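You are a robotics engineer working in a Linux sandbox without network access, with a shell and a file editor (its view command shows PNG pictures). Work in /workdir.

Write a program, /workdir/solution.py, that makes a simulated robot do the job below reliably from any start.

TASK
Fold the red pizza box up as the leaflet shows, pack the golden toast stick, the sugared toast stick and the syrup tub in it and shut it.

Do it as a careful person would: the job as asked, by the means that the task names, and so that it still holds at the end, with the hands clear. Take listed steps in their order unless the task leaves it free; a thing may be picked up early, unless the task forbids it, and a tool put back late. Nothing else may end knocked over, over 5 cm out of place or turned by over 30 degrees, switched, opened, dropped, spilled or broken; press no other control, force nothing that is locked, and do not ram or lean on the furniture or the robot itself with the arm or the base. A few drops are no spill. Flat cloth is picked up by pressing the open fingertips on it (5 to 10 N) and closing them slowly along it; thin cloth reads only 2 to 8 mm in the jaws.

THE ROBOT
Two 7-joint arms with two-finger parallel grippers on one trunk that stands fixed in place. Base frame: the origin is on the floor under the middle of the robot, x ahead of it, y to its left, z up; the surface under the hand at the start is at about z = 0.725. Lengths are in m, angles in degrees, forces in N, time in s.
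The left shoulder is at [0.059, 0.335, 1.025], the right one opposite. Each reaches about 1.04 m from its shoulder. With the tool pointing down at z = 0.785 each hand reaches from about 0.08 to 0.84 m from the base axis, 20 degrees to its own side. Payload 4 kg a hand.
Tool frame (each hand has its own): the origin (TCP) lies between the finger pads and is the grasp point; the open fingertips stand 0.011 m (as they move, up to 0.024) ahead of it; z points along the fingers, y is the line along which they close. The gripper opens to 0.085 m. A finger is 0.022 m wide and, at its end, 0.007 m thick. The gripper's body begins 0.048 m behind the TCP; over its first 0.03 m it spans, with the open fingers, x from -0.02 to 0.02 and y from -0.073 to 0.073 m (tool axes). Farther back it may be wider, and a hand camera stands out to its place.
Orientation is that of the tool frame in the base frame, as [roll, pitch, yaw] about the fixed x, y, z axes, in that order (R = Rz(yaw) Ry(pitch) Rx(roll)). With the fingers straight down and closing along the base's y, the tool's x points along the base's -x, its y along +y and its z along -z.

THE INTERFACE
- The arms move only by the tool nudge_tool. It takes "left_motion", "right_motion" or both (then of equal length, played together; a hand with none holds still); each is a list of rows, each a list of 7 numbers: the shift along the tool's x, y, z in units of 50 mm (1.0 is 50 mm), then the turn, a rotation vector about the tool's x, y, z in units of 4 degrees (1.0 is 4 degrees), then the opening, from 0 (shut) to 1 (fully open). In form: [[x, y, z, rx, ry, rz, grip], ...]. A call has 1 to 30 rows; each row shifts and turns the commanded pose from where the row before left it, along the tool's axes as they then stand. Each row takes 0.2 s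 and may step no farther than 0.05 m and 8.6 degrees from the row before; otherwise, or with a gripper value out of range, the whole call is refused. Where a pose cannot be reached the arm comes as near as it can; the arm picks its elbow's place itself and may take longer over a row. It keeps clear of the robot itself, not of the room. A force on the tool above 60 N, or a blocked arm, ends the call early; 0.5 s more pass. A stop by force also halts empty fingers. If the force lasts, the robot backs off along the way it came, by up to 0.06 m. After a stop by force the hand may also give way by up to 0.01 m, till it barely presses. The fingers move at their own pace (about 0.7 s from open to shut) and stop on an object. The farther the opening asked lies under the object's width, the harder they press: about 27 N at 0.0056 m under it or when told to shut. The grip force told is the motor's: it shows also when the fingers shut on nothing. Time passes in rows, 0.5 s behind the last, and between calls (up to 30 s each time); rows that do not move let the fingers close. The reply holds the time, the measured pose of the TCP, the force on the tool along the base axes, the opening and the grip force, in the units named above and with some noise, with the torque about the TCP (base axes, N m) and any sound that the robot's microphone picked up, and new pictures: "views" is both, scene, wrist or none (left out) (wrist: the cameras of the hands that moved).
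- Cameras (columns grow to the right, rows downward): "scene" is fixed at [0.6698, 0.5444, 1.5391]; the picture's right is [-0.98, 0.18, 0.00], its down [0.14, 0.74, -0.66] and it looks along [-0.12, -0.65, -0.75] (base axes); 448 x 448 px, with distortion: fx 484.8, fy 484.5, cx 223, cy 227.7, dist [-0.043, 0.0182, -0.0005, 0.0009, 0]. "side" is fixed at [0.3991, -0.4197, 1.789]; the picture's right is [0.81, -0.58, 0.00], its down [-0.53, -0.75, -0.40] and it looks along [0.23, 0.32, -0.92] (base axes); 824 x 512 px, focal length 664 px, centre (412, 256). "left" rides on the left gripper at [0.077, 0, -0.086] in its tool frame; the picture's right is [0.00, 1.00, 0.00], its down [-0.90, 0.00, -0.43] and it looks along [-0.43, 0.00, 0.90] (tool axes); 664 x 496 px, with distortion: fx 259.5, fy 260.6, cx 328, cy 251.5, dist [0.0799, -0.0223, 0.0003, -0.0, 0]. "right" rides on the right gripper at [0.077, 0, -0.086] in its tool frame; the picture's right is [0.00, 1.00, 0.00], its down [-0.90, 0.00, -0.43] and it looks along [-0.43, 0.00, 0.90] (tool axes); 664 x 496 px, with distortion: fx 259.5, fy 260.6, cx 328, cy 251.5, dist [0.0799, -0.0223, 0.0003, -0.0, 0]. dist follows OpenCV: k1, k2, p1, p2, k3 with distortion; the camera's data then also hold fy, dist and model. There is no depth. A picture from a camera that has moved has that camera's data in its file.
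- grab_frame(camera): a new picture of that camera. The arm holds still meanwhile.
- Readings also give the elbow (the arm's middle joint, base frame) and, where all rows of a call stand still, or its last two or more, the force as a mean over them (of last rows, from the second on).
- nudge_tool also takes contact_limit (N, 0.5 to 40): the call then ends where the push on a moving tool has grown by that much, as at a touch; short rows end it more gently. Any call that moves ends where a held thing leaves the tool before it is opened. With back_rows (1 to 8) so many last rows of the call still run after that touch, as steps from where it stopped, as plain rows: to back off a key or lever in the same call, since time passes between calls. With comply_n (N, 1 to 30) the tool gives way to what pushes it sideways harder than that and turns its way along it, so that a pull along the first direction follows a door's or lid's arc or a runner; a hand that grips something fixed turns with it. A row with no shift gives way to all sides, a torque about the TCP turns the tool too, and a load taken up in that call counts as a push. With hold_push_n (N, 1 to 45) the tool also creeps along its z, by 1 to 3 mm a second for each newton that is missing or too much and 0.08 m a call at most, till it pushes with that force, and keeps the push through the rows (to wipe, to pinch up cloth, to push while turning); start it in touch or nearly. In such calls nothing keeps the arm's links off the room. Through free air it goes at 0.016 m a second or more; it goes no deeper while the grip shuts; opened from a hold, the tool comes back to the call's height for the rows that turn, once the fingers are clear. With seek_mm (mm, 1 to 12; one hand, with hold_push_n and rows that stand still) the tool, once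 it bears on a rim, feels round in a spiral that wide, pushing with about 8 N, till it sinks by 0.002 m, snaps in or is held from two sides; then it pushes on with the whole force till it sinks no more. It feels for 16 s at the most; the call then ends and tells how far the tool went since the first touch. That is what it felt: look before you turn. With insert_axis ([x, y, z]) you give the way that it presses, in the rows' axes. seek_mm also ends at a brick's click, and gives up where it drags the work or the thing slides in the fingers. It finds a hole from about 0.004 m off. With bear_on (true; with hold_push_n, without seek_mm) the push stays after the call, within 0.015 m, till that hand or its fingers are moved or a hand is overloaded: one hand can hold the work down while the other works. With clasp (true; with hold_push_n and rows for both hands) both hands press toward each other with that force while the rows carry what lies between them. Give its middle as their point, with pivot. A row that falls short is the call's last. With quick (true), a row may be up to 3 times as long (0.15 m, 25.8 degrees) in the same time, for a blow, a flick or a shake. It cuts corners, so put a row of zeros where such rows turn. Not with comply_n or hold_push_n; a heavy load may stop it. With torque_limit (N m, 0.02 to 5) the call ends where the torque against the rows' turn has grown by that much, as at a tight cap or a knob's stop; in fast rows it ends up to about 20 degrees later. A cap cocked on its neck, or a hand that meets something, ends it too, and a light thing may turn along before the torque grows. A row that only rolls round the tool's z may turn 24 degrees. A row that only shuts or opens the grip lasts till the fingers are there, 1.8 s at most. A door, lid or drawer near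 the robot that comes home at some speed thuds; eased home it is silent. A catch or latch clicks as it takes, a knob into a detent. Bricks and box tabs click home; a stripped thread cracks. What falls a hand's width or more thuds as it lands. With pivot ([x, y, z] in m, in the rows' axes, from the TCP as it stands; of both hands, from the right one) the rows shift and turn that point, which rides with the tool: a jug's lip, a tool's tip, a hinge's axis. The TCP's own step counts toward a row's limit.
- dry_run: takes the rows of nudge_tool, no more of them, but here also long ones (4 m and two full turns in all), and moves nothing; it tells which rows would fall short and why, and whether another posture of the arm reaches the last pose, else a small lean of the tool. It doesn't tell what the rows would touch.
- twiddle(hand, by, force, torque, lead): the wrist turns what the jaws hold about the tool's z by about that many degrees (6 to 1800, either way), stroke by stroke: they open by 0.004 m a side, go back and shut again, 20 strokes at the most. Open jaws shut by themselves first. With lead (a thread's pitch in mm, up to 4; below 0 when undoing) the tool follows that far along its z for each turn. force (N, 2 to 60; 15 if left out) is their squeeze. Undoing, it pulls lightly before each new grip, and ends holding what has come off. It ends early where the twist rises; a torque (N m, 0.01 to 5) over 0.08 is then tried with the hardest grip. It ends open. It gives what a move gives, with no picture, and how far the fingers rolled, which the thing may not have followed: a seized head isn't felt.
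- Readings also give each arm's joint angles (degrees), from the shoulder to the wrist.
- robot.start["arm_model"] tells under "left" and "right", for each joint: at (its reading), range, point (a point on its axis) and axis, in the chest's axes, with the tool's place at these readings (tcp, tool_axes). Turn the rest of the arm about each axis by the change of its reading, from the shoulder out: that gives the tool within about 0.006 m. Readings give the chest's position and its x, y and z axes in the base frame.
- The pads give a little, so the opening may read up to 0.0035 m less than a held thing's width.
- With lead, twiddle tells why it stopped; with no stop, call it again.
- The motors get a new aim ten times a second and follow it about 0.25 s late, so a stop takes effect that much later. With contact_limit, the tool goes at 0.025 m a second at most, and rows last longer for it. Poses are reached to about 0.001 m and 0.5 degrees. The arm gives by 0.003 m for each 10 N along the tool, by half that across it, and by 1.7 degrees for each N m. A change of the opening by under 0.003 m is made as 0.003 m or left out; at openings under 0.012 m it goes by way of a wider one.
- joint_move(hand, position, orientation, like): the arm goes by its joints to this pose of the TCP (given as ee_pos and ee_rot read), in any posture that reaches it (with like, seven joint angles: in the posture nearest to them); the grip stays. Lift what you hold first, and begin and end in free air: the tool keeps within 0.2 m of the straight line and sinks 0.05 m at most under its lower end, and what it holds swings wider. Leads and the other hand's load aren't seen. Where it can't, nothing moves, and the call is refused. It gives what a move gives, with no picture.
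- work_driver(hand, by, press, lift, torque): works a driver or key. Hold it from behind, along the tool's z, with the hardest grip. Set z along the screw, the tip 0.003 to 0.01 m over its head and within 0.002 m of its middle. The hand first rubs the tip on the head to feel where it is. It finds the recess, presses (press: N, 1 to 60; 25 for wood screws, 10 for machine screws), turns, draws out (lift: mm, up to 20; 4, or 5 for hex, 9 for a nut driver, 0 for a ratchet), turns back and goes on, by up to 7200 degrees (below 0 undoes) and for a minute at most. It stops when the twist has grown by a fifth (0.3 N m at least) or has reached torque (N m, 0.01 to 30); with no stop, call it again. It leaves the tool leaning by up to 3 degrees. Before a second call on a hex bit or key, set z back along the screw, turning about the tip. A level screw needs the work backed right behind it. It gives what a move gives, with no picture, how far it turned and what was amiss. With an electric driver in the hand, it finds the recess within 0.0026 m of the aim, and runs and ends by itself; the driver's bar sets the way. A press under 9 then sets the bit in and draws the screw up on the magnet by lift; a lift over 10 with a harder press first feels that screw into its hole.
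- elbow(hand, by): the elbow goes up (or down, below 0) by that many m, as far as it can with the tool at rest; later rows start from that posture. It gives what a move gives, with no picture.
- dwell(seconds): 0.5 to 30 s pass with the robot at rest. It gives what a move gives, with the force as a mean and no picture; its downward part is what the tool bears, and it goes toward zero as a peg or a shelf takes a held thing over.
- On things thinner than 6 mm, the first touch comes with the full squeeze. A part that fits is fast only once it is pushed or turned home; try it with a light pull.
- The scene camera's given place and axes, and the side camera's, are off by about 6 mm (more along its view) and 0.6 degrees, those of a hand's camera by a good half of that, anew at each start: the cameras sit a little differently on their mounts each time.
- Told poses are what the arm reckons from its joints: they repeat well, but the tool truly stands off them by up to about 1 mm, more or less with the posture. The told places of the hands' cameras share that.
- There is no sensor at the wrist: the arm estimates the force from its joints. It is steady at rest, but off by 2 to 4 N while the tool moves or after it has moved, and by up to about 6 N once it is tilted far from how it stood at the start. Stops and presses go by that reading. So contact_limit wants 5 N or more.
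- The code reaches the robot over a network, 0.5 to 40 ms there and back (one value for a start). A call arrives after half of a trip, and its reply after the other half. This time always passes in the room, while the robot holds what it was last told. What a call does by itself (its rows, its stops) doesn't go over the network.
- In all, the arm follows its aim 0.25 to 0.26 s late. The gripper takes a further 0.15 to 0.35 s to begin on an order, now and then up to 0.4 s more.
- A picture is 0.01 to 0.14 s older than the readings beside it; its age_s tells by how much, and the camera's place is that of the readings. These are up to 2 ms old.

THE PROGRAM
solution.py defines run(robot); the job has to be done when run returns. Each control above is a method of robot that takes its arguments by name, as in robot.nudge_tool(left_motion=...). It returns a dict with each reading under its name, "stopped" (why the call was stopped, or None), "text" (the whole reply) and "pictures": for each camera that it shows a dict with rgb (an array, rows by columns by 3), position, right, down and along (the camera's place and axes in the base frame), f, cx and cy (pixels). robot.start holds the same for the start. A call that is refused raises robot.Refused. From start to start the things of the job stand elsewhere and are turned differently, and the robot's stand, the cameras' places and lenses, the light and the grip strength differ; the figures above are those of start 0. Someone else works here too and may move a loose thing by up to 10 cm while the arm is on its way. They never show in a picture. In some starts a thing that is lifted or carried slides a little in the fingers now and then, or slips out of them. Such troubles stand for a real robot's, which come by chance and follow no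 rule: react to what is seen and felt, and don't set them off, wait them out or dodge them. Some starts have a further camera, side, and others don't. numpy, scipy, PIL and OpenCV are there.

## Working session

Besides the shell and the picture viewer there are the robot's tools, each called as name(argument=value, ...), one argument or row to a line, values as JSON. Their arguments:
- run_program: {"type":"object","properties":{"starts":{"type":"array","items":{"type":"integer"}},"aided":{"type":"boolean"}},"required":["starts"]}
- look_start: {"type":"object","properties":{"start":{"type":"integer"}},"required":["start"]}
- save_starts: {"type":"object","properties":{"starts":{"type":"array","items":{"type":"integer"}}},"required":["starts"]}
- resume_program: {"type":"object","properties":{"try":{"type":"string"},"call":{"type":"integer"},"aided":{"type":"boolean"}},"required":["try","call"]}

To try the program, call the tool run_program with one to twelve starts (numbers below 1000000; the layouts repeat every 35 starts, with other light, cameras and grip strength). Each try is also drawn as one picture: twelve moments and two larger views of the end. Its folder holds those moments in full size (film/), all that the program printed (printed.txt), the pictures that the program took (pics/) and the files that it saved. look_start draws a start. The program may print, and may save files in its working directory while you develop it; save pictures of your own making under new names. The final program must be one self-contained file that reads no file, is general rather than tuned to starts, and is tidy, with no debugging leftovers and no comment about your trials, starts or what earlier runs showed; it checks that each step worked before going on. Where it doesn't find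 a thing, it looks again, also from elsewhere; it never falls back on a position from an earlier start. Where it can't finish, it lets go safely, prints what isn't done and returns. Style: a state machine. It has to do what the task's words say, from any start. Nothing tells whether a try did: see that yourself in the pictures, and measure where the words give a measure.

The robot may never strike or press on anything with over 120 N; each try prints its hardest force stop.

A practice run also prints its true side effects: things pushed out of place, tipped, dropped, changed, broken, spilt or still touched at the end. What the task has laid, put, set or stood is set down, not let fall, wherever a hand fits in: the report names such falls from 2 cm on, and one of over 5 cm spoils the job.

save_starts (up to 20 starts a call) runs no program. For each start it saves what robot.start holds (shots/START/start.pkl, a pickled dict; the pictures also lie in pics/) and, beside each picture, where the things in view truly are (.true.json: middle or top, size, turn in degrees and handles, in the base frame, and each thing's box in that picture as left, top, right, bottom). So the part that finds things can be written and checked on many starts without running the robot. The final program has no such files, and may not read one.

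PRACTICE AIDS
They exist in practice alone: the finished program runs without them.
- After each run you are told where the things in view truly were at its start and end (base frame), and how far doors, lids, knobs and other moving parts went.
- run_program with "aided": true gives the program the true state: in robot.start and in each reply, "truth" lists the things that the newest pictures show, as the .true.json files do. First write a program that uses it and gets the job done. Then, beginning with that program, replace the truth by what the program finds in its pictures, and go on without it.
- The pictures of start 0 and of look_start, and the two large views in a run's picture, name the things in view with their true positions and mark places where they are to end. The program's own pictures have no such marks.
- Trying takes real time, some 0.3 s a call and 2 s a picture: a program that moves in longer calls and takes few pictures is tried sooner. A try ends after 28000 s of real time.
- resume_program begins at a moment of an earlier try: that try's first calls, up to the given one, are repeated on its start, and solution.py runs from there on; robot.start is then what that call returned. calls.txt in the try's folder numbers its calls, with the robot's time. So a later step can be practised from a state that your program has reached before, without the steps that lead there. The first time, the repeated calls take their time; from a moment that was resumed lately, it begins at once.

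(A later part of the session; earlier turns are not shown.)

```bash
cd /workdir; ls; cmp solution.py dev/final_v3.py && echo same; wc -l solution.py; ls runs | tail -20
```

```text
dev
pics
runs
shots
solution.py
src
src_v1
src_v2
start0
tmp
tools_list.py
same
1295 solution.py
086_start134
087_start134
088_start127
088_start130
088_start133
088_start134
088_start168
088_start203
089_start300
089_start301
089_start302
089_start303
089_start304
089_start305
089_start306
089_start307
089_start308
089_start309
089_start310
089_start311
```

run_program(
  starts=[312,313,314,315,316,317,318,319,320,321,322,323],
)

```text
start 312: the program ran to its end; ended at 727 s after 384 calls; force stops 0; side effects: none; picture: runs/090_start312/film.png
truly, at the start (base frame, m): red pizza box middle [0.525, -0.084, 0.726], turned 66.0 degrees; golden toast stick middle [0.581, 0.173, 0.743], turned -94.0 degrees; red pizza box inside top [0.524, -0.083, 0.728], turned 66.0 degrees; sugared toast stick middle [0.64, 0.165, 0.743], turned -103.0 degrees; syrup tub middle [0.705, 0.156, 0.747], turned -98.0 degrees; purple straw middle [0.62, 0.3, 0.8], turned 0.0 degrees; yellow straw middle [0.67, 0.3, 0.8], turned 0.0 degrees; red pizza box left side middle [0.484, -0.177, 0.726], turned to -0.0 degrees (shut 90.0, open 0.0); purple straw cap middle [0.605, 0.37, 0.735], turned -90.0 degrees; red pizza box left front ear middle [0.582, -0.221, 0.726], turned to -0.0 degrees (shut 90.0, open 0.0); red pizza box front wall middle [0.623, -0.127, 0.726], turned to -0.0 degrees (shut 90.0, open 0.0); green straw middle [0.72, 0.3, 0.8], turned 0.0 degrees; red pizza box wall top middle [0.65, -0.139, 0.726], turned to -0.0 degrees (shut 90.0, open 0.0); purple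 beaker lid middle [0.575, 0.455, 0.735], turned -90.0 degrees; red pizza box left back ear middle [0.386, -0.133, 0.726], turned to 0.0 degrees (shut 90.0, open 0.0); red pizza box back wall middle [0.427, -0.04, 0.726], turned to -0.0 degrees (shut 90.0, open 0.0)
truly, at the end (base frame, m): red pizza box middle [0.511, -0.062, 0.726], turned 178.0 degrees; golden toast stick middle [0.56, -0.065, 0.738], turned -92.0 degrees; red pizza box inside top [0.511, -0.064, 0.728], turned 178.0 degrees; sugared toast stick middle [0.516, -0.06, 0.738], turned -91.0 degrees; syrup tub middle [0.472, -0.062, 0.742], turned -9.0 degrees; red pizza box lid middle [0.511, -0.069, 0.778], turned to 92.3 degrees (shut 90.0, open 0.0); red pizza box right lid wing middle [0.442, -0.064, 0.758], turned to 97.3 degrees (shut 90.0, open 0.0); red pizza box wall top middle [0.513, 0.017, 0.778], turned to 87.1 degrees (shut 90.0, open 0.0); red pizza box right side middle [0.434, -0.06, 0.752], turned to 89.2 degrees (shut 90.0, open 0.0); red pizza box right back ear middle [0.461, -0.139, 0.752], turned to 89.5 degrees (shut 90.0, open 0.0); red pizza box lid flap middle [0.513, 0.008, 0.757], turned to 87.4 degrees (shut 90.0, open 0.0); red pizza box back wall middle [0.509, -0.145, 0.752], turned to 87.5 degrees (shut 90.0, open 0.0); red pizza box right front ear middle [0.466, 0.018, 0.752], turned to 89.6 degrees (shut 90.0, open 0.0); red pizza box inner wall middle [0.513, 0.013, 0.753], turned to 92.1 degrees (shut 90.0, open 0.0); red pizza box front wall middle [0.513, 0.02, 0.752], turned to 89.4 degrees (shut 90.0, open 0.0); red pizza box left lid wing middle [0.583, -0.068, 0.758], turned to 91.1 degrees (shut 90.0, open 0.0)
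truly, parts that move: red pizza box left side turns from 90 (shut) to 0 (open) degrees: -0 at the start, -0 to 146.7 on the way, 89.5 at the end; red pizza box left front ear turns from 90 (shut) to 0 (open) degrees: -0 at the start, -27.9 to 150.6 on the way, 89.6 at the end; red pizza box front wall turns from 90 (shut) to 0 (open) degrees: -0 at the start, -0.2 to 90.6 on the way, 89.4 at the end; red pizza box wall top turns from 90 (shut) to 0 (open) degrees: -0 at the start, -0 to 88.6 on the way, 87.1 at the end; red pizza box left back ear turns from 90 (shut) to 0 (open) degrees: 0 at the start, -27.9 to 150.3 on the way, 89.4 at the end; red pizza box back wall turns from 90 (shut) to 0 (open) degrees: -0 at the start, -1.5 to 90.6 on the way, 87.5 at the end; red pizza box inner wall turns from 90 (shut) to 0 (open) degrees: -0 at the start, -0 to 121.8 on the way, 92.1 at the end; red pizza box right side turns from 90 (shut) to 0 (open) degrees: -0 at the start, -0 to 145 on the way, 89.2 at the end
The box is folded, packed and shut.

start 313: the program ran to its end; ended at 717 s after 390 calls; force stops 0; side effects: none; picture: runs/090_start313/film.png
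truly, at the start (base frame, m): red pizza box middle [0.561, -0.149, 0.726], turned 157.0 degrees; golden toast stick middle [0.592, 0.138, 0.743], turned 111.0 degrees; red pizza box inside top [0.561, -0.15, 0.728], turned 157.0 degrees; sugared toast stick middle [0.535, 0.12, 0.743], turned 102.0 degrees; syrup tub middle [0.473, 0.1, 0.747], turned 107.0 degrees; purple straw middle [0.57, 0.25, 0.8], turned 0.0 degrees; yellow straw middle [0.62, 0.25, 0.8], turned 0.0 degrees; green straw middle [0.67, 0.25, 0.8], turned 0.0 degrees; purple straw cap middle [0.555, 0.32, 0.735], turned -90.0 degrees; red pizza box right side middle [0.467, -0.11, 0.726], turned to -0.0 degrees (shut 90.0, open 0.0); red pizza box back wall middle [0.52, -0.248, 0.726], turned to -0.0 degrees (shut 90.0, open 0.0); straw holder middle [0.62, 0.25, 0.741], turned 0.0 degrees; red pizza box right back ear middle [0.426, -0.208, 0.726], turned to 0.0 degrees (shut 90.0, open 0.0); purple beaker lid middle [0.525, 0.405, 0.735], turned -90.0 degrees; green straw cap middle [0.62, 0.32, 0.735], turned -90.0 degrees; serving slate middle [0.53, 0.118, 0.729], turned 107.0 degrees
truly, at the end (base frame, m): red pizza box middle [0.513, -0.096, 0.726], turned 177.0 degrees; golden toast stick middle [0.562, -0.1, 0.738], turned 87.0 degrees; red pizza box inside top [0.513, -0.097, 0.728], turned 177.0 degrees; sugared toast stick middle [0.519, -0.096, 0.738], turned 88.0 degrees; syrup tub middle [0.477, -0.096, 0.742], turned -165.0 degrees; red pizza box lid middle [0.513, -0.103, 0.777], turned to 92.9 degrees (shut 90.0, open 0.0); purple straw middle [0.57, 0.25, 0.8], turned 0.0 degrees; red pizza box right lid wing middle [0.443, -0.097, 0.757], turned to 96.7 degrees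 (shut 90.0, open 0.0); red pizza box wall top middle [0.517, -0.017, 0.778], turned to 86.3 degrees (shut 90.0, open 0.0); red pizza box right side middle [0.436, -0.092, 0.752], turned to 89.3 degrees (shut 90.0, open 0.0); red pizza box right back ear middle [0.462, -0.172, 0.752], turned to 89.4 degrees (shut 90.0, open 0.0); red pizza box back wall middle [0.51, -0.178, 0.752], turned to 87.6 degrees (shut 90.0, open 0.0); red pizza box lid flap middle [0.516, -0.025, 0.755], turned to 86.9 degrees (shut 90.0, open 0.0); red pizza box right front ear middle [0.469, -0.015, 0.752], turned to 89.6 degrees (shut 90.0, open 0.0); red pizza box inner wall middle [0.516, -0.021, 0.753], turned to 92.9 degrees (shut 90.0, open 0.0); yellow straw middle [0.62, 0.25, 0.8], turned 0.0 degrees
truly, parts that move: red pizza box right side turns from 90 (shut) to 0 (open) degrees: -0 at the start, -0 to 144.5 on the way, 89.3 at the end; red pizza box back wall turns from 90 (shut) to 0 (open) degrees: -0 at the start, -1 to 90.8 on the way, 87.6 at the end; red pizza box right back ear turns from 90 (shut) to 0 (open) degrees: 0 at the start, -22.9 to 161.5 on the way, 89.4 at the end; red pizza box right lid wing turns from 90 (shut) to 0 (open) degrees: 0 at the start, 0 to 165.4 on the way, 96.7 at the end; red pizza box lid turns from 90 (shut) to 0 (open) degrees: 0 at the start, -1.9 to 92.9 on the way, 92.9 at the end; red pizza box left side turns from 90 (shut) to 0 (open) degrees: -0 at the start, -0 to 142.3 on the way, 89.5 at the end; red pizza box left back ear turns from 90 (shut) to 0 (open) degrees: 0 at the start, -16.9 to 149.1 on the way, 89.4 at the end; red pizza box front wall turns from 90 (shut) to 0 (open) degrees: -0 at the start, -0.2 to 90.6 on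 the way, 89.4 at the end
The box is folded, packed and shut.

start 314: the program ran to its end; ended at 725 s after 384 calls; force stops 0; side effects: none; picture: runs/090_start314/film.png
truly, at the start (base frame, m): red pizza box middle [0.505, -0.013, 0.726], turned 99.0 degrees; golden toast stick middle [0.558, 0.221, 0.743], turned -68.0 degrees; red pizza box inside top [0.503, -0.013, 0.728], turned 99.0 degrees; sugared toast stick middle [0.615, 0.24, 0.743], turned -77.0 degrees; syrup tub middle [0.676, 0.261, 0.747], turned -72.0 degrees; purple straw middle [0.57, 0.4, 0.8], turned 0.0 degrees; yellow straw middle [0.62, 0.4, 0.8], turned 0.0 degrees; green straw middle [0.67, 0.4, 0.8], turned 0.0 degrees; straw holder middle [0.62, 0.4, 0.741], turned 0.0 degrees; purple straw cap middle [0.555, 0.47, 0.735], turned -90.0 degrees; red pizza box left back ear middle [0.416, -0.131, 0.726], turned to 0.0 degrees (shut 90.0, open 0.0); green straw cap middle [0.62, 0.47, 0.735], turned -90.0 degrees; red pizza box left side middle [0.521, -0.114, 0.726], turned to -0.0 degrees (shut 90.0, open 0.0); red pizza box back wall middle [0.399, -0.03, 0.726], turned to -0.0 degrees (shut 90.0, open 0.0); purple beaker lid middle [0.525, 0.555, 0.735], turned -90.0 degrees; red pizza box left lid wing middle [0.31, -0.137, 0.726], turned to 0.0 degrees (shut 90.0, open 0.0)
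truly, at the end (base frame, m): red pizza box middle [0.512, -0.066, 0.726], turned 178.0 degrees; golden toast stick middle [0.562, -0.068, 0.738], turned -93.0 degrees; red pizza box inside top [0.512, -0.067, 0.728], turned 178.0 degrees; sugared toast stick middle [0.519, -0.065, 0.738], turned -92.0 degrees; syrup tub middle [0.476, -0.066, 0.742], turned 16.0 degrees; red pizza box lid middle [0.512, -0.073, 0.777], turned to 93.0 degrees (shut 90.0, open 0.0); red pizza box right lid wing middle [0.442, -0.067, 0.757], turned to 96.1 degrees (shut 90.0, open 0.0); red pizza box wall top middle [0.515, 0.013, 0.778], turned to 90.1 degrees (shut 90.0, open 0.0); red pizza box right side middle [0.435, -0.063, 0.752], turned to 89.4 degrees (shut 90.0, open 0.0); red pizza box right back ear middle [0.461, -0.142, 0.752], turned to 89.4 degrees (shut 90.0, open 0.0); red pizza box lid flap middle [0.515, 0.004, 0.755], turned to 86.7 degrees (shut 90.0, open 0.0); red pizza box right front ear middle [0.468, 0.014, 0.752], turned to 89.6 degrees (shut 90.0, open 0.0); red pizza box back wall middle [0.509, -0.148, 0.752], turned to 87.6 degrees (shut 90.0, open 0.0); red pizza box inner wall middle [0.515, 0.009, 0.752], turned to 89.1 degrees (shut 90.0, open 0.0); red pizza box front wall middle [0.515, 0.016, 0.752], turned to 89.4 degrees (shut 90.0, open 0.0); red pizza box left lid wing middle [0.583, -0.073, 0.757], turned to 91.4 degrees (shut 90.0, open 0.0)
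truly, parts that move: red pizza box left back ear turns from 90 (shut) to 0 (open) degrees: 0 at the start, -20.5 to 146.1 on the way, 89.5 at the end; red pizza box left side turns from 90 (shut) to 0 (open) degrees: -0 at the start, -0 to 143.7 on the way, 89.2 at the end; red pizza box back wall turns from 90 (shut) to 0 (open) degrees: -0 at the start, -1.5 to 90.6 on the way, 87.6 at the end; red pizza box left lid wing turns from 90 (shut) to 0 (open) degrees: 0 at the start, 0 to 165.6 on the way, 91.4 at the end; red pizza box right side turns from 90 (shut) to 0 (open) degrees: -0 at the start, -0 to 142.6 on the way, 89.4 at the end; red pizza box right back ear turns from 90 (shut) to 0 (open) degrees: 0 at the start, -17.8 to 163.4 on the way, 89.4 at the end; red pizza box right front ear turns from 90 (shut) to 0 (open) degrees: -0 at the start, -17.8 to 154.8 on the way, 89.6 at the end; red pizza box lid turns from 90 (shut) to 0 (open) degrees: -0 at the start, -0.7 to 93 on the way, 93 at the end
The box is folded, packed and shut.

start 315: the program ran to its end; ended at 719 s after 386 calls; force stops 0; side effects: none; picture: runs/090_start315/film.png
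truly, at the start (base frame, m): red pizza box middle [0.64, -0.221, 0.726], turned -154.0 degrees; golden toast stick middle [0.561, 0.08, 0.743], turned -30.0 degrees; red pizza box inside top [0.64, -0.222, 0.728], turned -154.0 degrees; sugared toast stick middle [0.595, 0.13, 0.743], turned -39.0 degrees; syrup tub middle [0.631, 0.184, 0.747], turned -34.0 degrees; red pizza box right front ear middle [0.501, -0.169, 0.726], turned to -0.0 degrees (shut 90.0, open 0.0); red pizza box right side middle [0.548, -0.266, 0.726], turned to -0.0 degrees (shut 90.0, open 0.0); red pizza box front wall middle [0.592, -0.124, 0.726], turned to -0.0 degrees (shut 90.0, open 0.0); red pizza box wall top middle [0.58, -0.098, 0.726], turned to -0.0 degrees (shut 90.0, open 0.0); purple straw middle [0.62, 0.3, 0.8], turned 0.0 degrees; red pizza box inner wall middle [0.567, -0.073, 0.726], turned to 0.0 degrees (shut 90.0, open 0.0); red pizza box right back ear middle [0.595, -0.361, 0.726], turned to 0.0 degrees (shut 90.0, open 0.0); serving slate middle [0.597, 0.134, 0.729], turned -34.0 degrees; red pizza box back wall middle [0.687, -0.317, 0.726], turned to -0.0 degrees (shut 90.0, open 0.0); yellow straw middle [0.67, 0.3, 0.8], turned 0.0 degrees; red pizza box left front ear middle [0.684, -0.079, 0.726], turned to -0.0 degrees (shut 90.0, open 0.0)
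truly, at the end (base frame, m): red pizza box middle [0.513, -0.089, 0.726], turned 179.0 degrees; golden toast stick middle [0.559, -0.092, 0.738], turned -92.0 degrees; red pizza box inside top [0.513, -0.091, 0.728], turned 179.0 degrees; sugared toast stick middle [0.516, -0.088, 0.738], turned -91.0 degrees; syrup tub middle [0.473, -0.089, 0.742], turned 55.0 degrees; red pizza box lid middle [0.513, -0.095, 0.777], turned to 91.5 degrees (shut 90.0, open 0.0); red pizza box right lid wing middle [0.443, -0.091, 0.758], turned to 96.7 degrees (shut 90.0, open 0.0); red pizza box wall top middle [0.514, -0.011, 0.778], turned to 88.1 degrees (shut 90.0, open 0.0); red pizza box right side middle [0.436, -0.088, 0.752], turned to 89.2 degrees (shut 90.0, open 0.0); red pizza box right back ear middle [0.464, -0.167, 0.752], turned to 89.5 degrees (shut 90.0, open 0.0); red pizza box lid flap middle [0.514, -0.019, 0.756], turned to 88.5 degrees (shut 90.0, open 0.0); red pizza box right front ear middle [0.466, -0.01, 0.752], turned to 89.6 degrees (shut 90.0, open 0.0); red pizza box back wall middle [0.512, -0.171, 0.752], turned to 88.8 degrees (shut 90.0, open 0.0); red pizza box inner wall middle [0.514, -0.015, 0.753], turned to 91.1 degrees (shut 90.0, open 0.0); red pizza box front wall middle [0.514, -0.007, 0.752], turned to 89.4 degrees (shut 90.0, open 0.0); red pizza box left lid wing middle [0.585, -0.093, 0.757], turned to 90.5 degrees (shut 90.0, open 0.0)
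truly, parts that move: red pizza box right front ear turns from 90 (shut) to 0 (open) degrees: -0 at the start, -24.9 to 154.1 on the way, 89.6 at the end; red pizza box right side turns from 90 (shut) to 0 (open) degrees: -0 at the start, -0 to 145.2 on the way, 89.2 at the end; red pizza box front wall turns from 90 (shut) to 0 (open) degrees: -0 at the start, -0 to 90.6 on the way, 89.4 at the end; red pizza box wall top turns from 90 (shut) to 0 (open) degrees: -0 at the start, -0 to 89.7 on the way, 88.1 at the end; red pizza box inner wall turns from 90 (shut) to 0 (open) degrees: 0 at the start, 0 to 122.3 on the way, 91.1 at the end; red pizza box right back ear turns from 90 (shut) to 0 (open) degrees: 0 at the start, -24.9 to 160 on the way, 89.5 at the end; red pizza box back wall turns from 90 (shut) to 0 (open) degrees: -0 at the start, -1.1 to 90.5 on the way, 88.8 at the end; red pizza box left front ear turns from 90 (shut) to 0 (open) degrees: -0 at the start, -13.8 to 152 on the way, 89.6 at the end
The box is folded, packed and shut.

start 316: the program ran to its end; ended at 740 s after 397 calls; force stops 0; side effects: none; picture: runs/090_start316/film.png
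truly, at the start (base frame, m): red pizza box middle [0.494, -0.013, 0.726], turned 50.0 degrees; golden toast stick middle [0.529, 0.235, 0.743], turned -90.0 degrees; red pizza box inside top [0.493, -0.012, 0.728], turned 50.0 degrees; sugared toast stick middle [0.589, 0.231, 0.743], turned -99.0 degrees; syrup tub middle [0.654, 0.227, 0.747], turned -94.0 degrees; purple straw middle [0.57, 0.35, 0.8], turned 0.0 degrees; yellow straw middle [0.62, 0.35, 0.8], turned 0.0 degrees; red pizza box front wall middle [0.577, -0.082, 0.726], turned to -0.0 degrees (shut 90.0, open 0.0); red pizza box wall top middle [0.599, -0.101, 0.726], turned to -0.0 degrees (shut 90.0, open 0.0); red pizza box left front ear middle [0.511, -0.161, 0.726], turned to -0.0 degrees (shut 90.0, open 0.0); red pizza box inner wall middle [0.621, -0.119, 0.726], turned to 0.0 degrees (shut 90.0, open 0.0); red pizza box left side middle [0.429, -0.092, 0.726], turned to -0.0 degrees (shut 90.0, open 0.0); green straw middle [0.67, 0.35, 0.8], turned 0.0 degrees; red pizza box right front ear middle [0.642, -0.004, 0.726], turned to -0.0 degrees (shut 90.0, open 0.0); purple straw cap middle [0.555, 0.42, 0.735], turned -90.0 degrees; red pizza box right side middle [0.56, 0.065, 0.726], turned to -0.0 degrees (shut 90.0, open 0.0)
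truly, at the end (base frame, m): red pizza box middle [0.512, -0.069, 0.726], turned 178.0 degrees; golden toast stick middle [0.562, -0.072, 0.738], turned -93.0 degrees; red pizza box inside top [0.512, -0.071, 0.728], turned 178.0 degrees; sugared toast stick middle [0.518, -0.069, 0.738], turned -92.0 degrees; syrup tub middle [0.472, -0.071, 0.742], turned -6.0 degrees; red pizza box lid middle [0.512, -0.076, 0.778], turned to 91.5 degrees (shut 90.0, open 0.0); red pizza box right lid wing middle [0.443, -0.07, 0.758], turned to 97.1 degrees (shut 90.0, open 0.0); red pizza box wall top middle [0.515, 0.009, 0.778], turned to 87.8 degrees (shut 90.0, open 0.0); red pizza box right side middle [0.436, -0.067, 0.752], turned to 89.2 degrees (shut 90.0, open 0.0); purple straw middle [0.57, 0.35, 0.8], turned 0.0 degrees; red pizza box right back ear middle [0.461, -0.146, 0.752], turned to 89.5 degrees (shut 90.0, open 0.0); red pizza box lid flap middle [0.515, 0.001, 0.757], turned to 88.4 degrees (shut 90.0, open 0.0); red pizza box right front ear middle [0.468, 0.011, 0.752], turned to 89.6 degrees (shut 90.0, open 0.0); red pizza box back wall middle [0.51, -0.152, 0.752], turned to 88.4 degrees (shut 90.0, open 0.0); red pizza box inner wall middle [0.515, 0.005, 0.753], turned to 91.4 degrees (shut 90.0, open 0.0); red pizza box front wall middle [0.515, 0.013, 0.752], turned to 89.4 degrees (shut 90.0, open 0.0)
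truly, parts that move: red pizza box front wall turns from 90 (shut) to 0 (open) degrees: -0 at the start, -0 to 90.6 on the way, 89.4 at the end; red pizza box wall top turns from 90 (shut) to 0 (open) degrees: -0 at the start, -0.1 to 89.4 on the way, 87.8 at the end; red pizza box left front ear turns from 90 (shut) to 0 (open) degrees: -0 at the start, -25.7 to 150.7 on the way, 89.6 at the end; red pizza box inner wall turns from 90 (shut) to 0 (open) degrees: 0 at the start, 0 to 124 on the way, 91.4 at the end; red pizza box left side turns from 90 (shut) to 0 (open) degrees: -0 at the start, -0 to 145.5 on the way, 89.5 at the end; red pizza box right front ear turns from 90 (shut) to 0 (open) degrees: -0 at the start, -23.2 to 153.7 on the way, 89.6 at the end; red pizza box right side turns from 90 (shut) to 0 (open) degrees: -0 at the start, -0 to 144.6 on the way, 89.2 at the end; red pizza box right lid wing turns from 90 (shut) to 0 (open) degrees: 0 at the start, 0 to 165.9 on the way, 97.1 at the end
The box is folded, packed and shut.

start 317: the program ran to its end; ended at 744 s after 408 calls; force stops 0; side effects: none; picture: runs/090_start317/film.png
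truly, at the start (base frame, m): red pizza box middle [0.666, -0.122, 0.726], turned 147.0 degrees; golden toast stick middle [0.572, 0.108, 0.743], turned -68.0 degrees; red pizza box inside top [0.666, -0.123, 0.728], turned 147.0 degrees; sugared toast stick middle [0.629, 0.126, 0.743], turned -77.0 degrees; syrup tub middle [0.691, 0.146, 0.747], turned -72.0 degrees; red pizza box right back ear middle [0.523, -0.156, 0.726], turned to 0.0 degrees (shut 90.0, open 0.0); red pizza box right lid wing middle [0.474, -0.251, 0.726], turned to 0.0 degrees (shut 90.0, open 0.0); red pizza box back wall middle [0.608, -0.212, 0.726], turned to -0.0 degrees (shut 90.0, open 0.0); red pizza box lid middle [0.553, -0.298, 0.726], turned to 0.0 degrees (shut 90.0, open 0.0); purple straw middle [0.62, 0.3, 0.8], turned 0.0 degrees; red pizza box right side middle [0.581, -0.066, 0.726], turned to -0.0 degrees (shut 90.0, open 0.0); yellow straw middle [0.67, 0.3, 0.8], turned 0.0 degrees; red pizza box lid flap middle [0.501, -0.379, 0.726], turned to 0.0 degrees (shut 90.0, open 0.0); red pizza box left lid wing middle [0.629, -0.35, 0.726], turned to 0.0 degrees (shut 90.0, open 0.0); red pizza box left back ear middle [0.694, -0.267, 0.726], turned to 0.0 degrees (shut 90.0, open 0.0); green straw middle [0.72, 0.3, 0.8], turned 0.0 degrees
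truly, at the end (base frame, m): red pizza box middle [0.512, -0.082, 0.726], turned 178.0 degrees; golden toast stick middle [0.564, -0.086, 0.738], turned -93.0 degrees; red pizza box inside top [0.512, -0.084, 0.728], turned 178.0 degrees; sugared toast stick middle [0.52, -0.082, 0.738], turned -92.0 degrees; syrup tub middle [0.475, -0.081, 0.742], turned 16.0 degrees; red pizza box lid middle [0.512, -0.088, 0.778], turned to 91.1 degrees (shut 90.0, open 0.0); red pizza box right lid wing middle [0.443, -0.083, 0.758], turned to 96.2 degrees (shut 90.0, open 0.0); red pizza box wall top middle [0.515, -0.004, 0.778], turned to 89.4 degrees (shut 90.0, open 0.0); red pizza box right side middle [0.436, -0.08, 0.752], turned to 89.2 degrees (shut 90.0, open 0.0); red pizza box right back ear middle [0.462, -0.159, 0.752], turned to 89.5 degrees (shut 90.0, open 0.0); red pizza box lid flap middle [0.515, -0.012, 0.757], turned to 88.8 degrees (shut 90.0, open 0.0); red pizza box right front ear middle [0.467, -0.002, 0.752], turned to 89.6 degrees (shut 90.0, open 0.0); red pizza box back wall middle [0.51, -0.164, 0.752], turned to 88.7 degrees (shut 90.0, open 0.0); red pizza box inner wall middle [0.515, -0.008, 0.752], turned to 89.8 degrees (shut 90.0, open 0.0); red pizza box front wall middle [0.515, 0.0, 0.752], turned to 89.4 degrees (shut 90.0, open 0.0); red pizza box left lid wing middle [0.584, -0.087, 0.758], turned to 91.5 degrees (shut 90.0, open 0.0)
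truly, parts that move: red pizza box right back ear turns from 90 (shut) to 0 (open) degrees: 0 at the start, -21 to 160.4 on the way, 89.5 at the end; red pizza box right lid wing turns from 90 (shut) to 0 (open) degrees: 0 at the start, 0 to 164.7 on the way, 96.2 at the end; red pizza box back wall turns from 90 (shut) to 0 (open) degrees: -0 at the start, -1.2 to 90.5 on the way, 88.7 at the end; red pizza box lid turns from 90 (shut) to 0 (open) degrees: 0 at the start, -0.5 to 91.1 on the way, 91.1 at the end; red pizza box right side turns from 90 (shut) to 0 (open) degrees: -0 at the start, -0 to 143.8 on the way, 89.2 at the end; red pizza box lid flap turns from 90 (shut) to 0 (open) degrees: 0 at the start, 0 to 103.7 on the way, 88.8 at the end; red pizza box left lid wing turns from 90 (shut) to 0 (open) degrees: 0 at the start, 0 to 164.2 on the way, 91.5 at the end; red pizza box left back ear turns from 90 (shut) to 0 (open) degrees: 0 at the start, -16.2 to 147.4 on the way, 89.5 at the end
pack: the syrup tub is not where it was
The box is folded, packed and shut.

start 318: the program ran to its end; ended at 735 s after 395 calls; force stops 0; side effects: none; picture: runs/090_start318/film.png
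truly, at the start (base frame, m): red pizza box middle [0.534, -0.013, 0.726], turned 68.0 degrees; golden toast stick middle [0.702, 0.221, 0.743], turned 107.0 degrees; red pizza box inside top [0.533, -0.013, 0.728], turned 68.0 degrees; sugared toast stick middle [0.644, 0.208, 0.743], turned 98.0 degrees; syrup tub middle [0.58, 0.194, 0.747], turned 103.0 degrees; purple straw middle [0.62, 0.35, 0.8], turned 0.0 degrees; yellow straw middle [0.67, 0.35, 0.8], turned 0.0 degrees; green straw middle [0.72, 0.35, 0.8], turned 0.0 degrees; purple straw cap middle [0.605, 0.42, 0.735], turned -90.0 degrees; straw holder middle [0.67, 0.35, 0.741], turned 0.0 degrees; purple beaker lid middle [0.575, 0.505, 0.735], turned -90.0 degrees; green straw cap middle [0.67, 0.42, 0.735], turned -90.0 degrees; serving slate middle [0.639, 0.207, 0.729], turned 103.0 degrees; red pizza box left side middle [0.497, -0.108, 0.726], turned to -0.0 degrees (shut 90.0, open 0.0); red pizza box left back ear middle [0.397, -0.069, 0.726], turned to 0.0 degrees (shut 90.0, open 0.0); yellow straw cap middle [0.735, 0.42, 0.735], turned -90.0 degrees
truly, at the end (base frame, m): red pizza box middle [0.511, -0.063, 0.726], turned 179.0 degrees; golden toast stick middle [0.561, -0.067, 0.738], turned 87.0 degrees; red pizza box inside top [0.511, -0.065, 0.728], turned 179.0 degrees; sugared toast stick middle [0.517, -0.062, 0.738], turned 89.0 degrees; syrup tub middle [0.473, -0.062, 0.742], turned -169.0 degrees; red pizza box lid middle [0.511, -0.069, 0.778], turned to 90.9 degrees (shut 90.0, open 0.0); red pizza box right lid wing middle [0.442, -0.064, 0.758], turned to 96.6 degrees (shut 90.0, open 0.0); red pizza box wall top middle [0.513, 0.015, 0.778], turned to 88.1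 degrees (shut 90.0, open 0.0); red pizza box right side middle [0.435, -0.061, 0.752], turned to 89.2 degrees (shut 90.0, open 0.0); red pizza box right back ear middle [0.461, -0.141, 0.752], turned to 89.5 degrees (shut 90.0, open 0.0); red pizza box lid flap middle [0.513, 0.007, 0.757], turned to 89.0 degrees (shut 90.0, open 0.0); red pizza box back wall middle [0.509, -0.145, 0.752], turned to 88.8 degrees (shut 90.0, open 0.0); red pizza box right front ear middle [0.466, 0.016, 0.752], turned to 89.6 degrees (shut 90.0, open 0.0); red pizza box inner wall middle [0.513, 0.011, 0.753], turned to 91.1 degrees (shut 90.0, open 0.0); red pizza box front wall middle [0.513, 0.019, 0.752], turned to 89.4 degrees (shut 90.0, open 0.0); red pizza box left lid wing middle [0.583, -0.068, 0.758], turned to 90.5 degrees (shut 90.0, open 0.0)
truly, parts that move: red pizza box left side turns from 90 (shut) to 0 (open) degrees: -0 at the start, -0 to 146 on the way, 89.4 at the end; red pizza box left back ear turns from 90 (shut) to 0 (open) degrees: 0 at the start, -27.1 to 149 on the way, 89.5 at the end; red pizza box right back ear turns from 90 (shut) to 0 (open) degrees: 0 at the start, -23.4 to 160.9 on the way, 89.5 at the end; red pizza box right lid wing turns from 90 (shut) to 0 (open) degrees: 0 at the start, 0 to 165.3 on the way, 96.6 at the end; red pizza box right side turns from 90 (shut) to 0 (open) degrees: -0 at the start, -0 to 144.7 on the way, 89.2 at the end; red pizza box lid turns from 90 (shut) to 0 (open) degrees: -0 at the start, -5.1 to 90.9 on the way, 90.9 at the end; red pizza box back wall turns from 90 (shut) to 0 (open) degrees: -0 at the start, -1.4 to 90.7 on the way, 88.8 at the end; red pizza box left front ear turns from 90 (shut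) to 0 (open) degrees: -0 at the start, -27.1 to 153.2 on the way, 89.6 at the end
The box is folded, packed and shut.

start 319: the program ran to its end; ended at 706 s after 385 calls; force stops 0; side effects: none; picture: runs/090_start319/film.png
truly, at the start (base frame, m): red pizza box middle [0.51, -0.131, 0.726], turned -143.0 degrees; golden toast stick middle [0.532, 0.177, 0.743], turned -100.0 degrees; red pizza box inside top [0.511, -0.132, 0.728], turned -143.0 degrees; sugared toast stick middle [0.59, 0.162, 0.743], turned -109.0 degrees; syrup tub middle [0.653, 0.147, 0.747], turned -104.0 degrees; purple straw middle [0.57, 0.3, 0.8], turned 0.0 degrees; yellow straw middle [0.62, 0.3, 0.8], turned 0.0 degrees; green straw middle [0.67, 0.3, 0.8], turned 0.0 degrees; straw holder middle [0.62, 0.3, 0.741], turned 0.0 degrees; purple straw cap middle [0.555, 0.37, 0.735], turned -90.0 degrees; green straw cap middle [0.62, 0.37, 0.735], turned -90.0 degrees; red pizza box right back ear middle [0.493, -0.278, 0.726], turned to 0.0 degrees (shut 90.0, open 0.0); red pizza box right side middle [0.429, -0.193, 0.726], turned to -0.0 degrees (shut 90.0, open 0.0); red pizza box back wall middle [0.575, -0.217, 0.726], turned to -0.0 degrees (shut 90.0, open 0.0); yellow straw cap middle [0.685, 0.37, 0.735], turned -90.0 degrees; serving slate middle [0.595, 0.161, 0.729], turned -104.0 degrees
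truly, at the end (base frame, m): red pizza box middle [0.513, -0.067, 0.726], turned 177.0 degrees; golden toast stick middle [0.561, -0.072, 0.738], turned -95.0 degrees; red pizza box inside top [0.513, -0.069, 0.728], turned 177.0 degrees; sugared toast stick middle [0.518, -0.066, 0.738], turned -94.0 degrees; syrup tub middle [0.474, -0.066, 0.742], turned -17.0 degrees; red pizza box lid middle [0.513, -0.073, 0.776], turned to 91.9 degrees (shut 90.0, open 0.0); purple straw middle [0.57, 0.3, 0.8], turned 0.0 degrees; red pizza box right lid wing middle [0.443, -0.066, 0.757], turned to 95.6 degrees (shut 90.0, open 0.0); red pizza box wall top middle [0.518, 0.012, 0.778], turned to 87.7 degrees (shut 90.0, open 0.0); red pizza box right side middle [0.437, -0.063, 0.752], turned to 89.3 degrees (shut 90.0, open 0.0); red pizza box right back ear middle [0.461, -0.142, 0.752], turned to 89.5 degrees (shut 90.0, open 0.0); red pizza box back wall middle [0.509, -0.149, 0.752], turned to 89.1 degrees (shut 90.0, open 0.0); red pizza box right front ear middle [0.47, 0.014, 0.752], turned to 89.6 degrees (shut 90.0, open 0.0); red pizza box lid flap middle [0.517, 0.004, 0.754], turned to 88.2 degrees (shut 90.0, open 0.0); red pizza box inner wall middle [0.518, 0.008, 0.753], turned to 91.5 degrees (shut 90.0, open 0.0); red pizza box front wall middle [0.518, 0.015, 0.752], turned to 89.4 degrees (shut 90.0, open 0.0)
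truly, parts that move: red pizza box right back ear turns from 90 (shut) to 0 (open) degrees: 0 at the start, -18.3 to 163.4 on the way, 89.5 at the end; red pizza box right side turns from 90 (shut) to 0 (open) degrees: -0 at the start, -0 to 142.8 on the way, 89.3 at the end; red pizza box back wall turns from 90 (shut) to 0 (open) degrees: -0 at the start, -1.6 to 90.7 on the way, 89.1 at the end; red pizza box right lid wing turns from 90 (shut) to 0 (open) degrees: 0 at the start, 0 to 163.5 on the way, 95.6 at the end; red pizza box lid turns from 90 (shut) to 0 (open) degrees: 0 at the start, -0.8 to 91.9 on the way, 91.9 at the end; red pizza box right front ear turns from 90 (shut) to 0 (open) degrees: -0 at the start, -18.3 to 156.4 on the way, 89.6 at the end; red pizza box front wall turns from 90 (shut) to 0 (open) degrees: -0 at the start, -0.2 to 91 on the way, 89.4 at the end; red pizza box left side turns from 90 (shut) to 0 (open) degrees: -0 at the start, -0 to 143.6 on the way, 89.5 at the end
The box is folded, packed and shut.

start 320: the program ran to its end; ended at 713 s after 388 calls; force stops 0; side effects: none; picture: runs/090_start320/film.png
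truly, at the start (base frame, m): red pizza box middle [0.655, -0.326, 0.726], turned 81.0 degrees; golden toast stick middle [0.648, 0.028, 0.743], turned -83.0 degrees; red pizza box inside top [0.654, -0.325, 0.728], turned 81.0 degrees; sugared toast stick middle [0.708, 0.031, 0.743], turned -92.0 degrees; syrup tub middle [0.772, 0.034, 0.747], turned -87.0 degrees; purple straw middle [0.67, 0.2, 0.8], turned 0.0 degrees; red pizza box left back ear middle [0.534, -0.411, 0.726], turned to 0.0 degrees (shut 90.0, open 0.0); red pizza box back wall middle [0.549, -0.31, 0.726], turned to -0.0 degrees (shut 90.0, open 0.0); yellow straw middle [0.72, 0.2, 0.8], turned 0.0 degrees; red pizza box left lid wing middle [0.431, -0.385, 0.726], turned to 0.0 degrees (shut 90.0, open 0.0); red pizza box lid middle [0.448, -0.294, 0.726], turned to 0.0 degrees (shut 90.0, open 0.0); red pizza box left side middle [0.64, -0.427, 0.726], turned to -0.0 degrees (shut 90.0, open 0.0); red pizza box right back ear middle [0.565, -0.209, 0.726], turned to 0.0 degrees (shut 90.0, open 0.0); green straw middle [0.77, 0.2, 0.8], turned 0.0 degrees; purple straw cap middle [0.655, 0.27, 0.735], turned -90.0 degrees; red pizza box right lid wing middle [0.459, -0.203, 0.726], turned to 0.0 degrees (shut 90.0, open 0.0)
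truly, at the end (base frame, m): red pizza box middle [0.516, -0.088, 0.726], turned 179.0 degrees; golden toast stick middle [0.565, -0.091, 0.738], turned -92.0 degrees; red pizza box inside top [0.516, -0.089, 0.728], turned 179.0 degrees; sugared toast stick middle [0.521, -0.087, 0.738], turned -91.0 degrees; syrup tub middle [0.478, -0.089, 0.742], turned 6.0 degrees; red pizza box lid middle [0.516, -0.095, 0.776], turned to 93.3 degrees (shut 90.0, open 0.0); red pizza box right lid wing middle [0.446, -0.09, 0.757], turned to 97.1 degrees (shut 90.0, open 0.0); red pizza box wall top middle [0.517, -0.009, 0.778], turned to 88.4 degrees (shut 90.0, open 0.0); red pizza box right side middle [0.439, -0.086, 0.752], turned to 89.4 degrees (shut 90.0, open 0.0); red pizza box right back ear middle [0.466, -0.165, 0.752], turned to 89.4 degrees (shut 90.0, open 0.0); red pizza box back wall middle [0.514, -0.17, 0.752], turned to 87.6 degrees (shut 90.0, open 0.0); red pizza box lid flap middle [0.517, -0.017, 0.754], turned to 86.5 degrees (shut 90.0, open 0.0); red pizza box right front ear middle [0.47, -0.008, 0.752], turned to 89.6 degrees (shut 90.0, open 0.0); red pizza box inner wall middle [0.517, -0.013, 0.753], turned to 90.8 degrees (shut 90.0, open 0.0); red pizza box front wall middle [0.517, -0.006, 0.752], turned to 89.4 degrees (shut 90.0, open 0.0); red pizza box left lid wing middle [0.587, -0.093, 0.757], turned to 91.0 degrees (shut 90.0, open 0.0)
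truly, parts that move: red pizza box left back ear turns from 90 (shut) to 0 (open) degrees: 0 at the start, -25.5 to 148.8 on the way, 89.4 at the end; red pizza box back wall turns from 90 (shut) to 0 (open) degrees: -0 at the start, -1.3 to 90.6 on the way, 87.6 at the end; red pizza box left lid wing turns from 90 (shut) to 0 (open) degrees: 0 at the start, 0 to 164.2 on the way, 91 at the end; red pizza box lid turns from 90 (shut) to 0 (open) degrees: 0 at the start, -0.7 to 93.3 on the way, 93.3 at the end; red pizza box left side turns from 90 (shut) to 0 (open) degrees: -0 at the start, -0 to 145.5 on the way, 89.5 at the end; red pizza box right back ear turns from 90 (shut) to 0 (open) degrees: 0 at the start, -25.2 to 163.6 on the way, 89.4 at the end; red pizza box right lid wing turns from 90 (shut) to 0 (open) degrees: 0 at the start, 0 to 166.6 on the way, 97.1 at the end; red pizza box right side turns from 90 (shut) to 0 (open) degrees: -0 at the start, -0 to 145.3 on the way, 89.4 at the end
The box is folded, packed and shut.

start 321: the program ran to its end; ended at 742 s after 405 calls; force stops 0; side effects: none; picture: runs/090_start321/film.png
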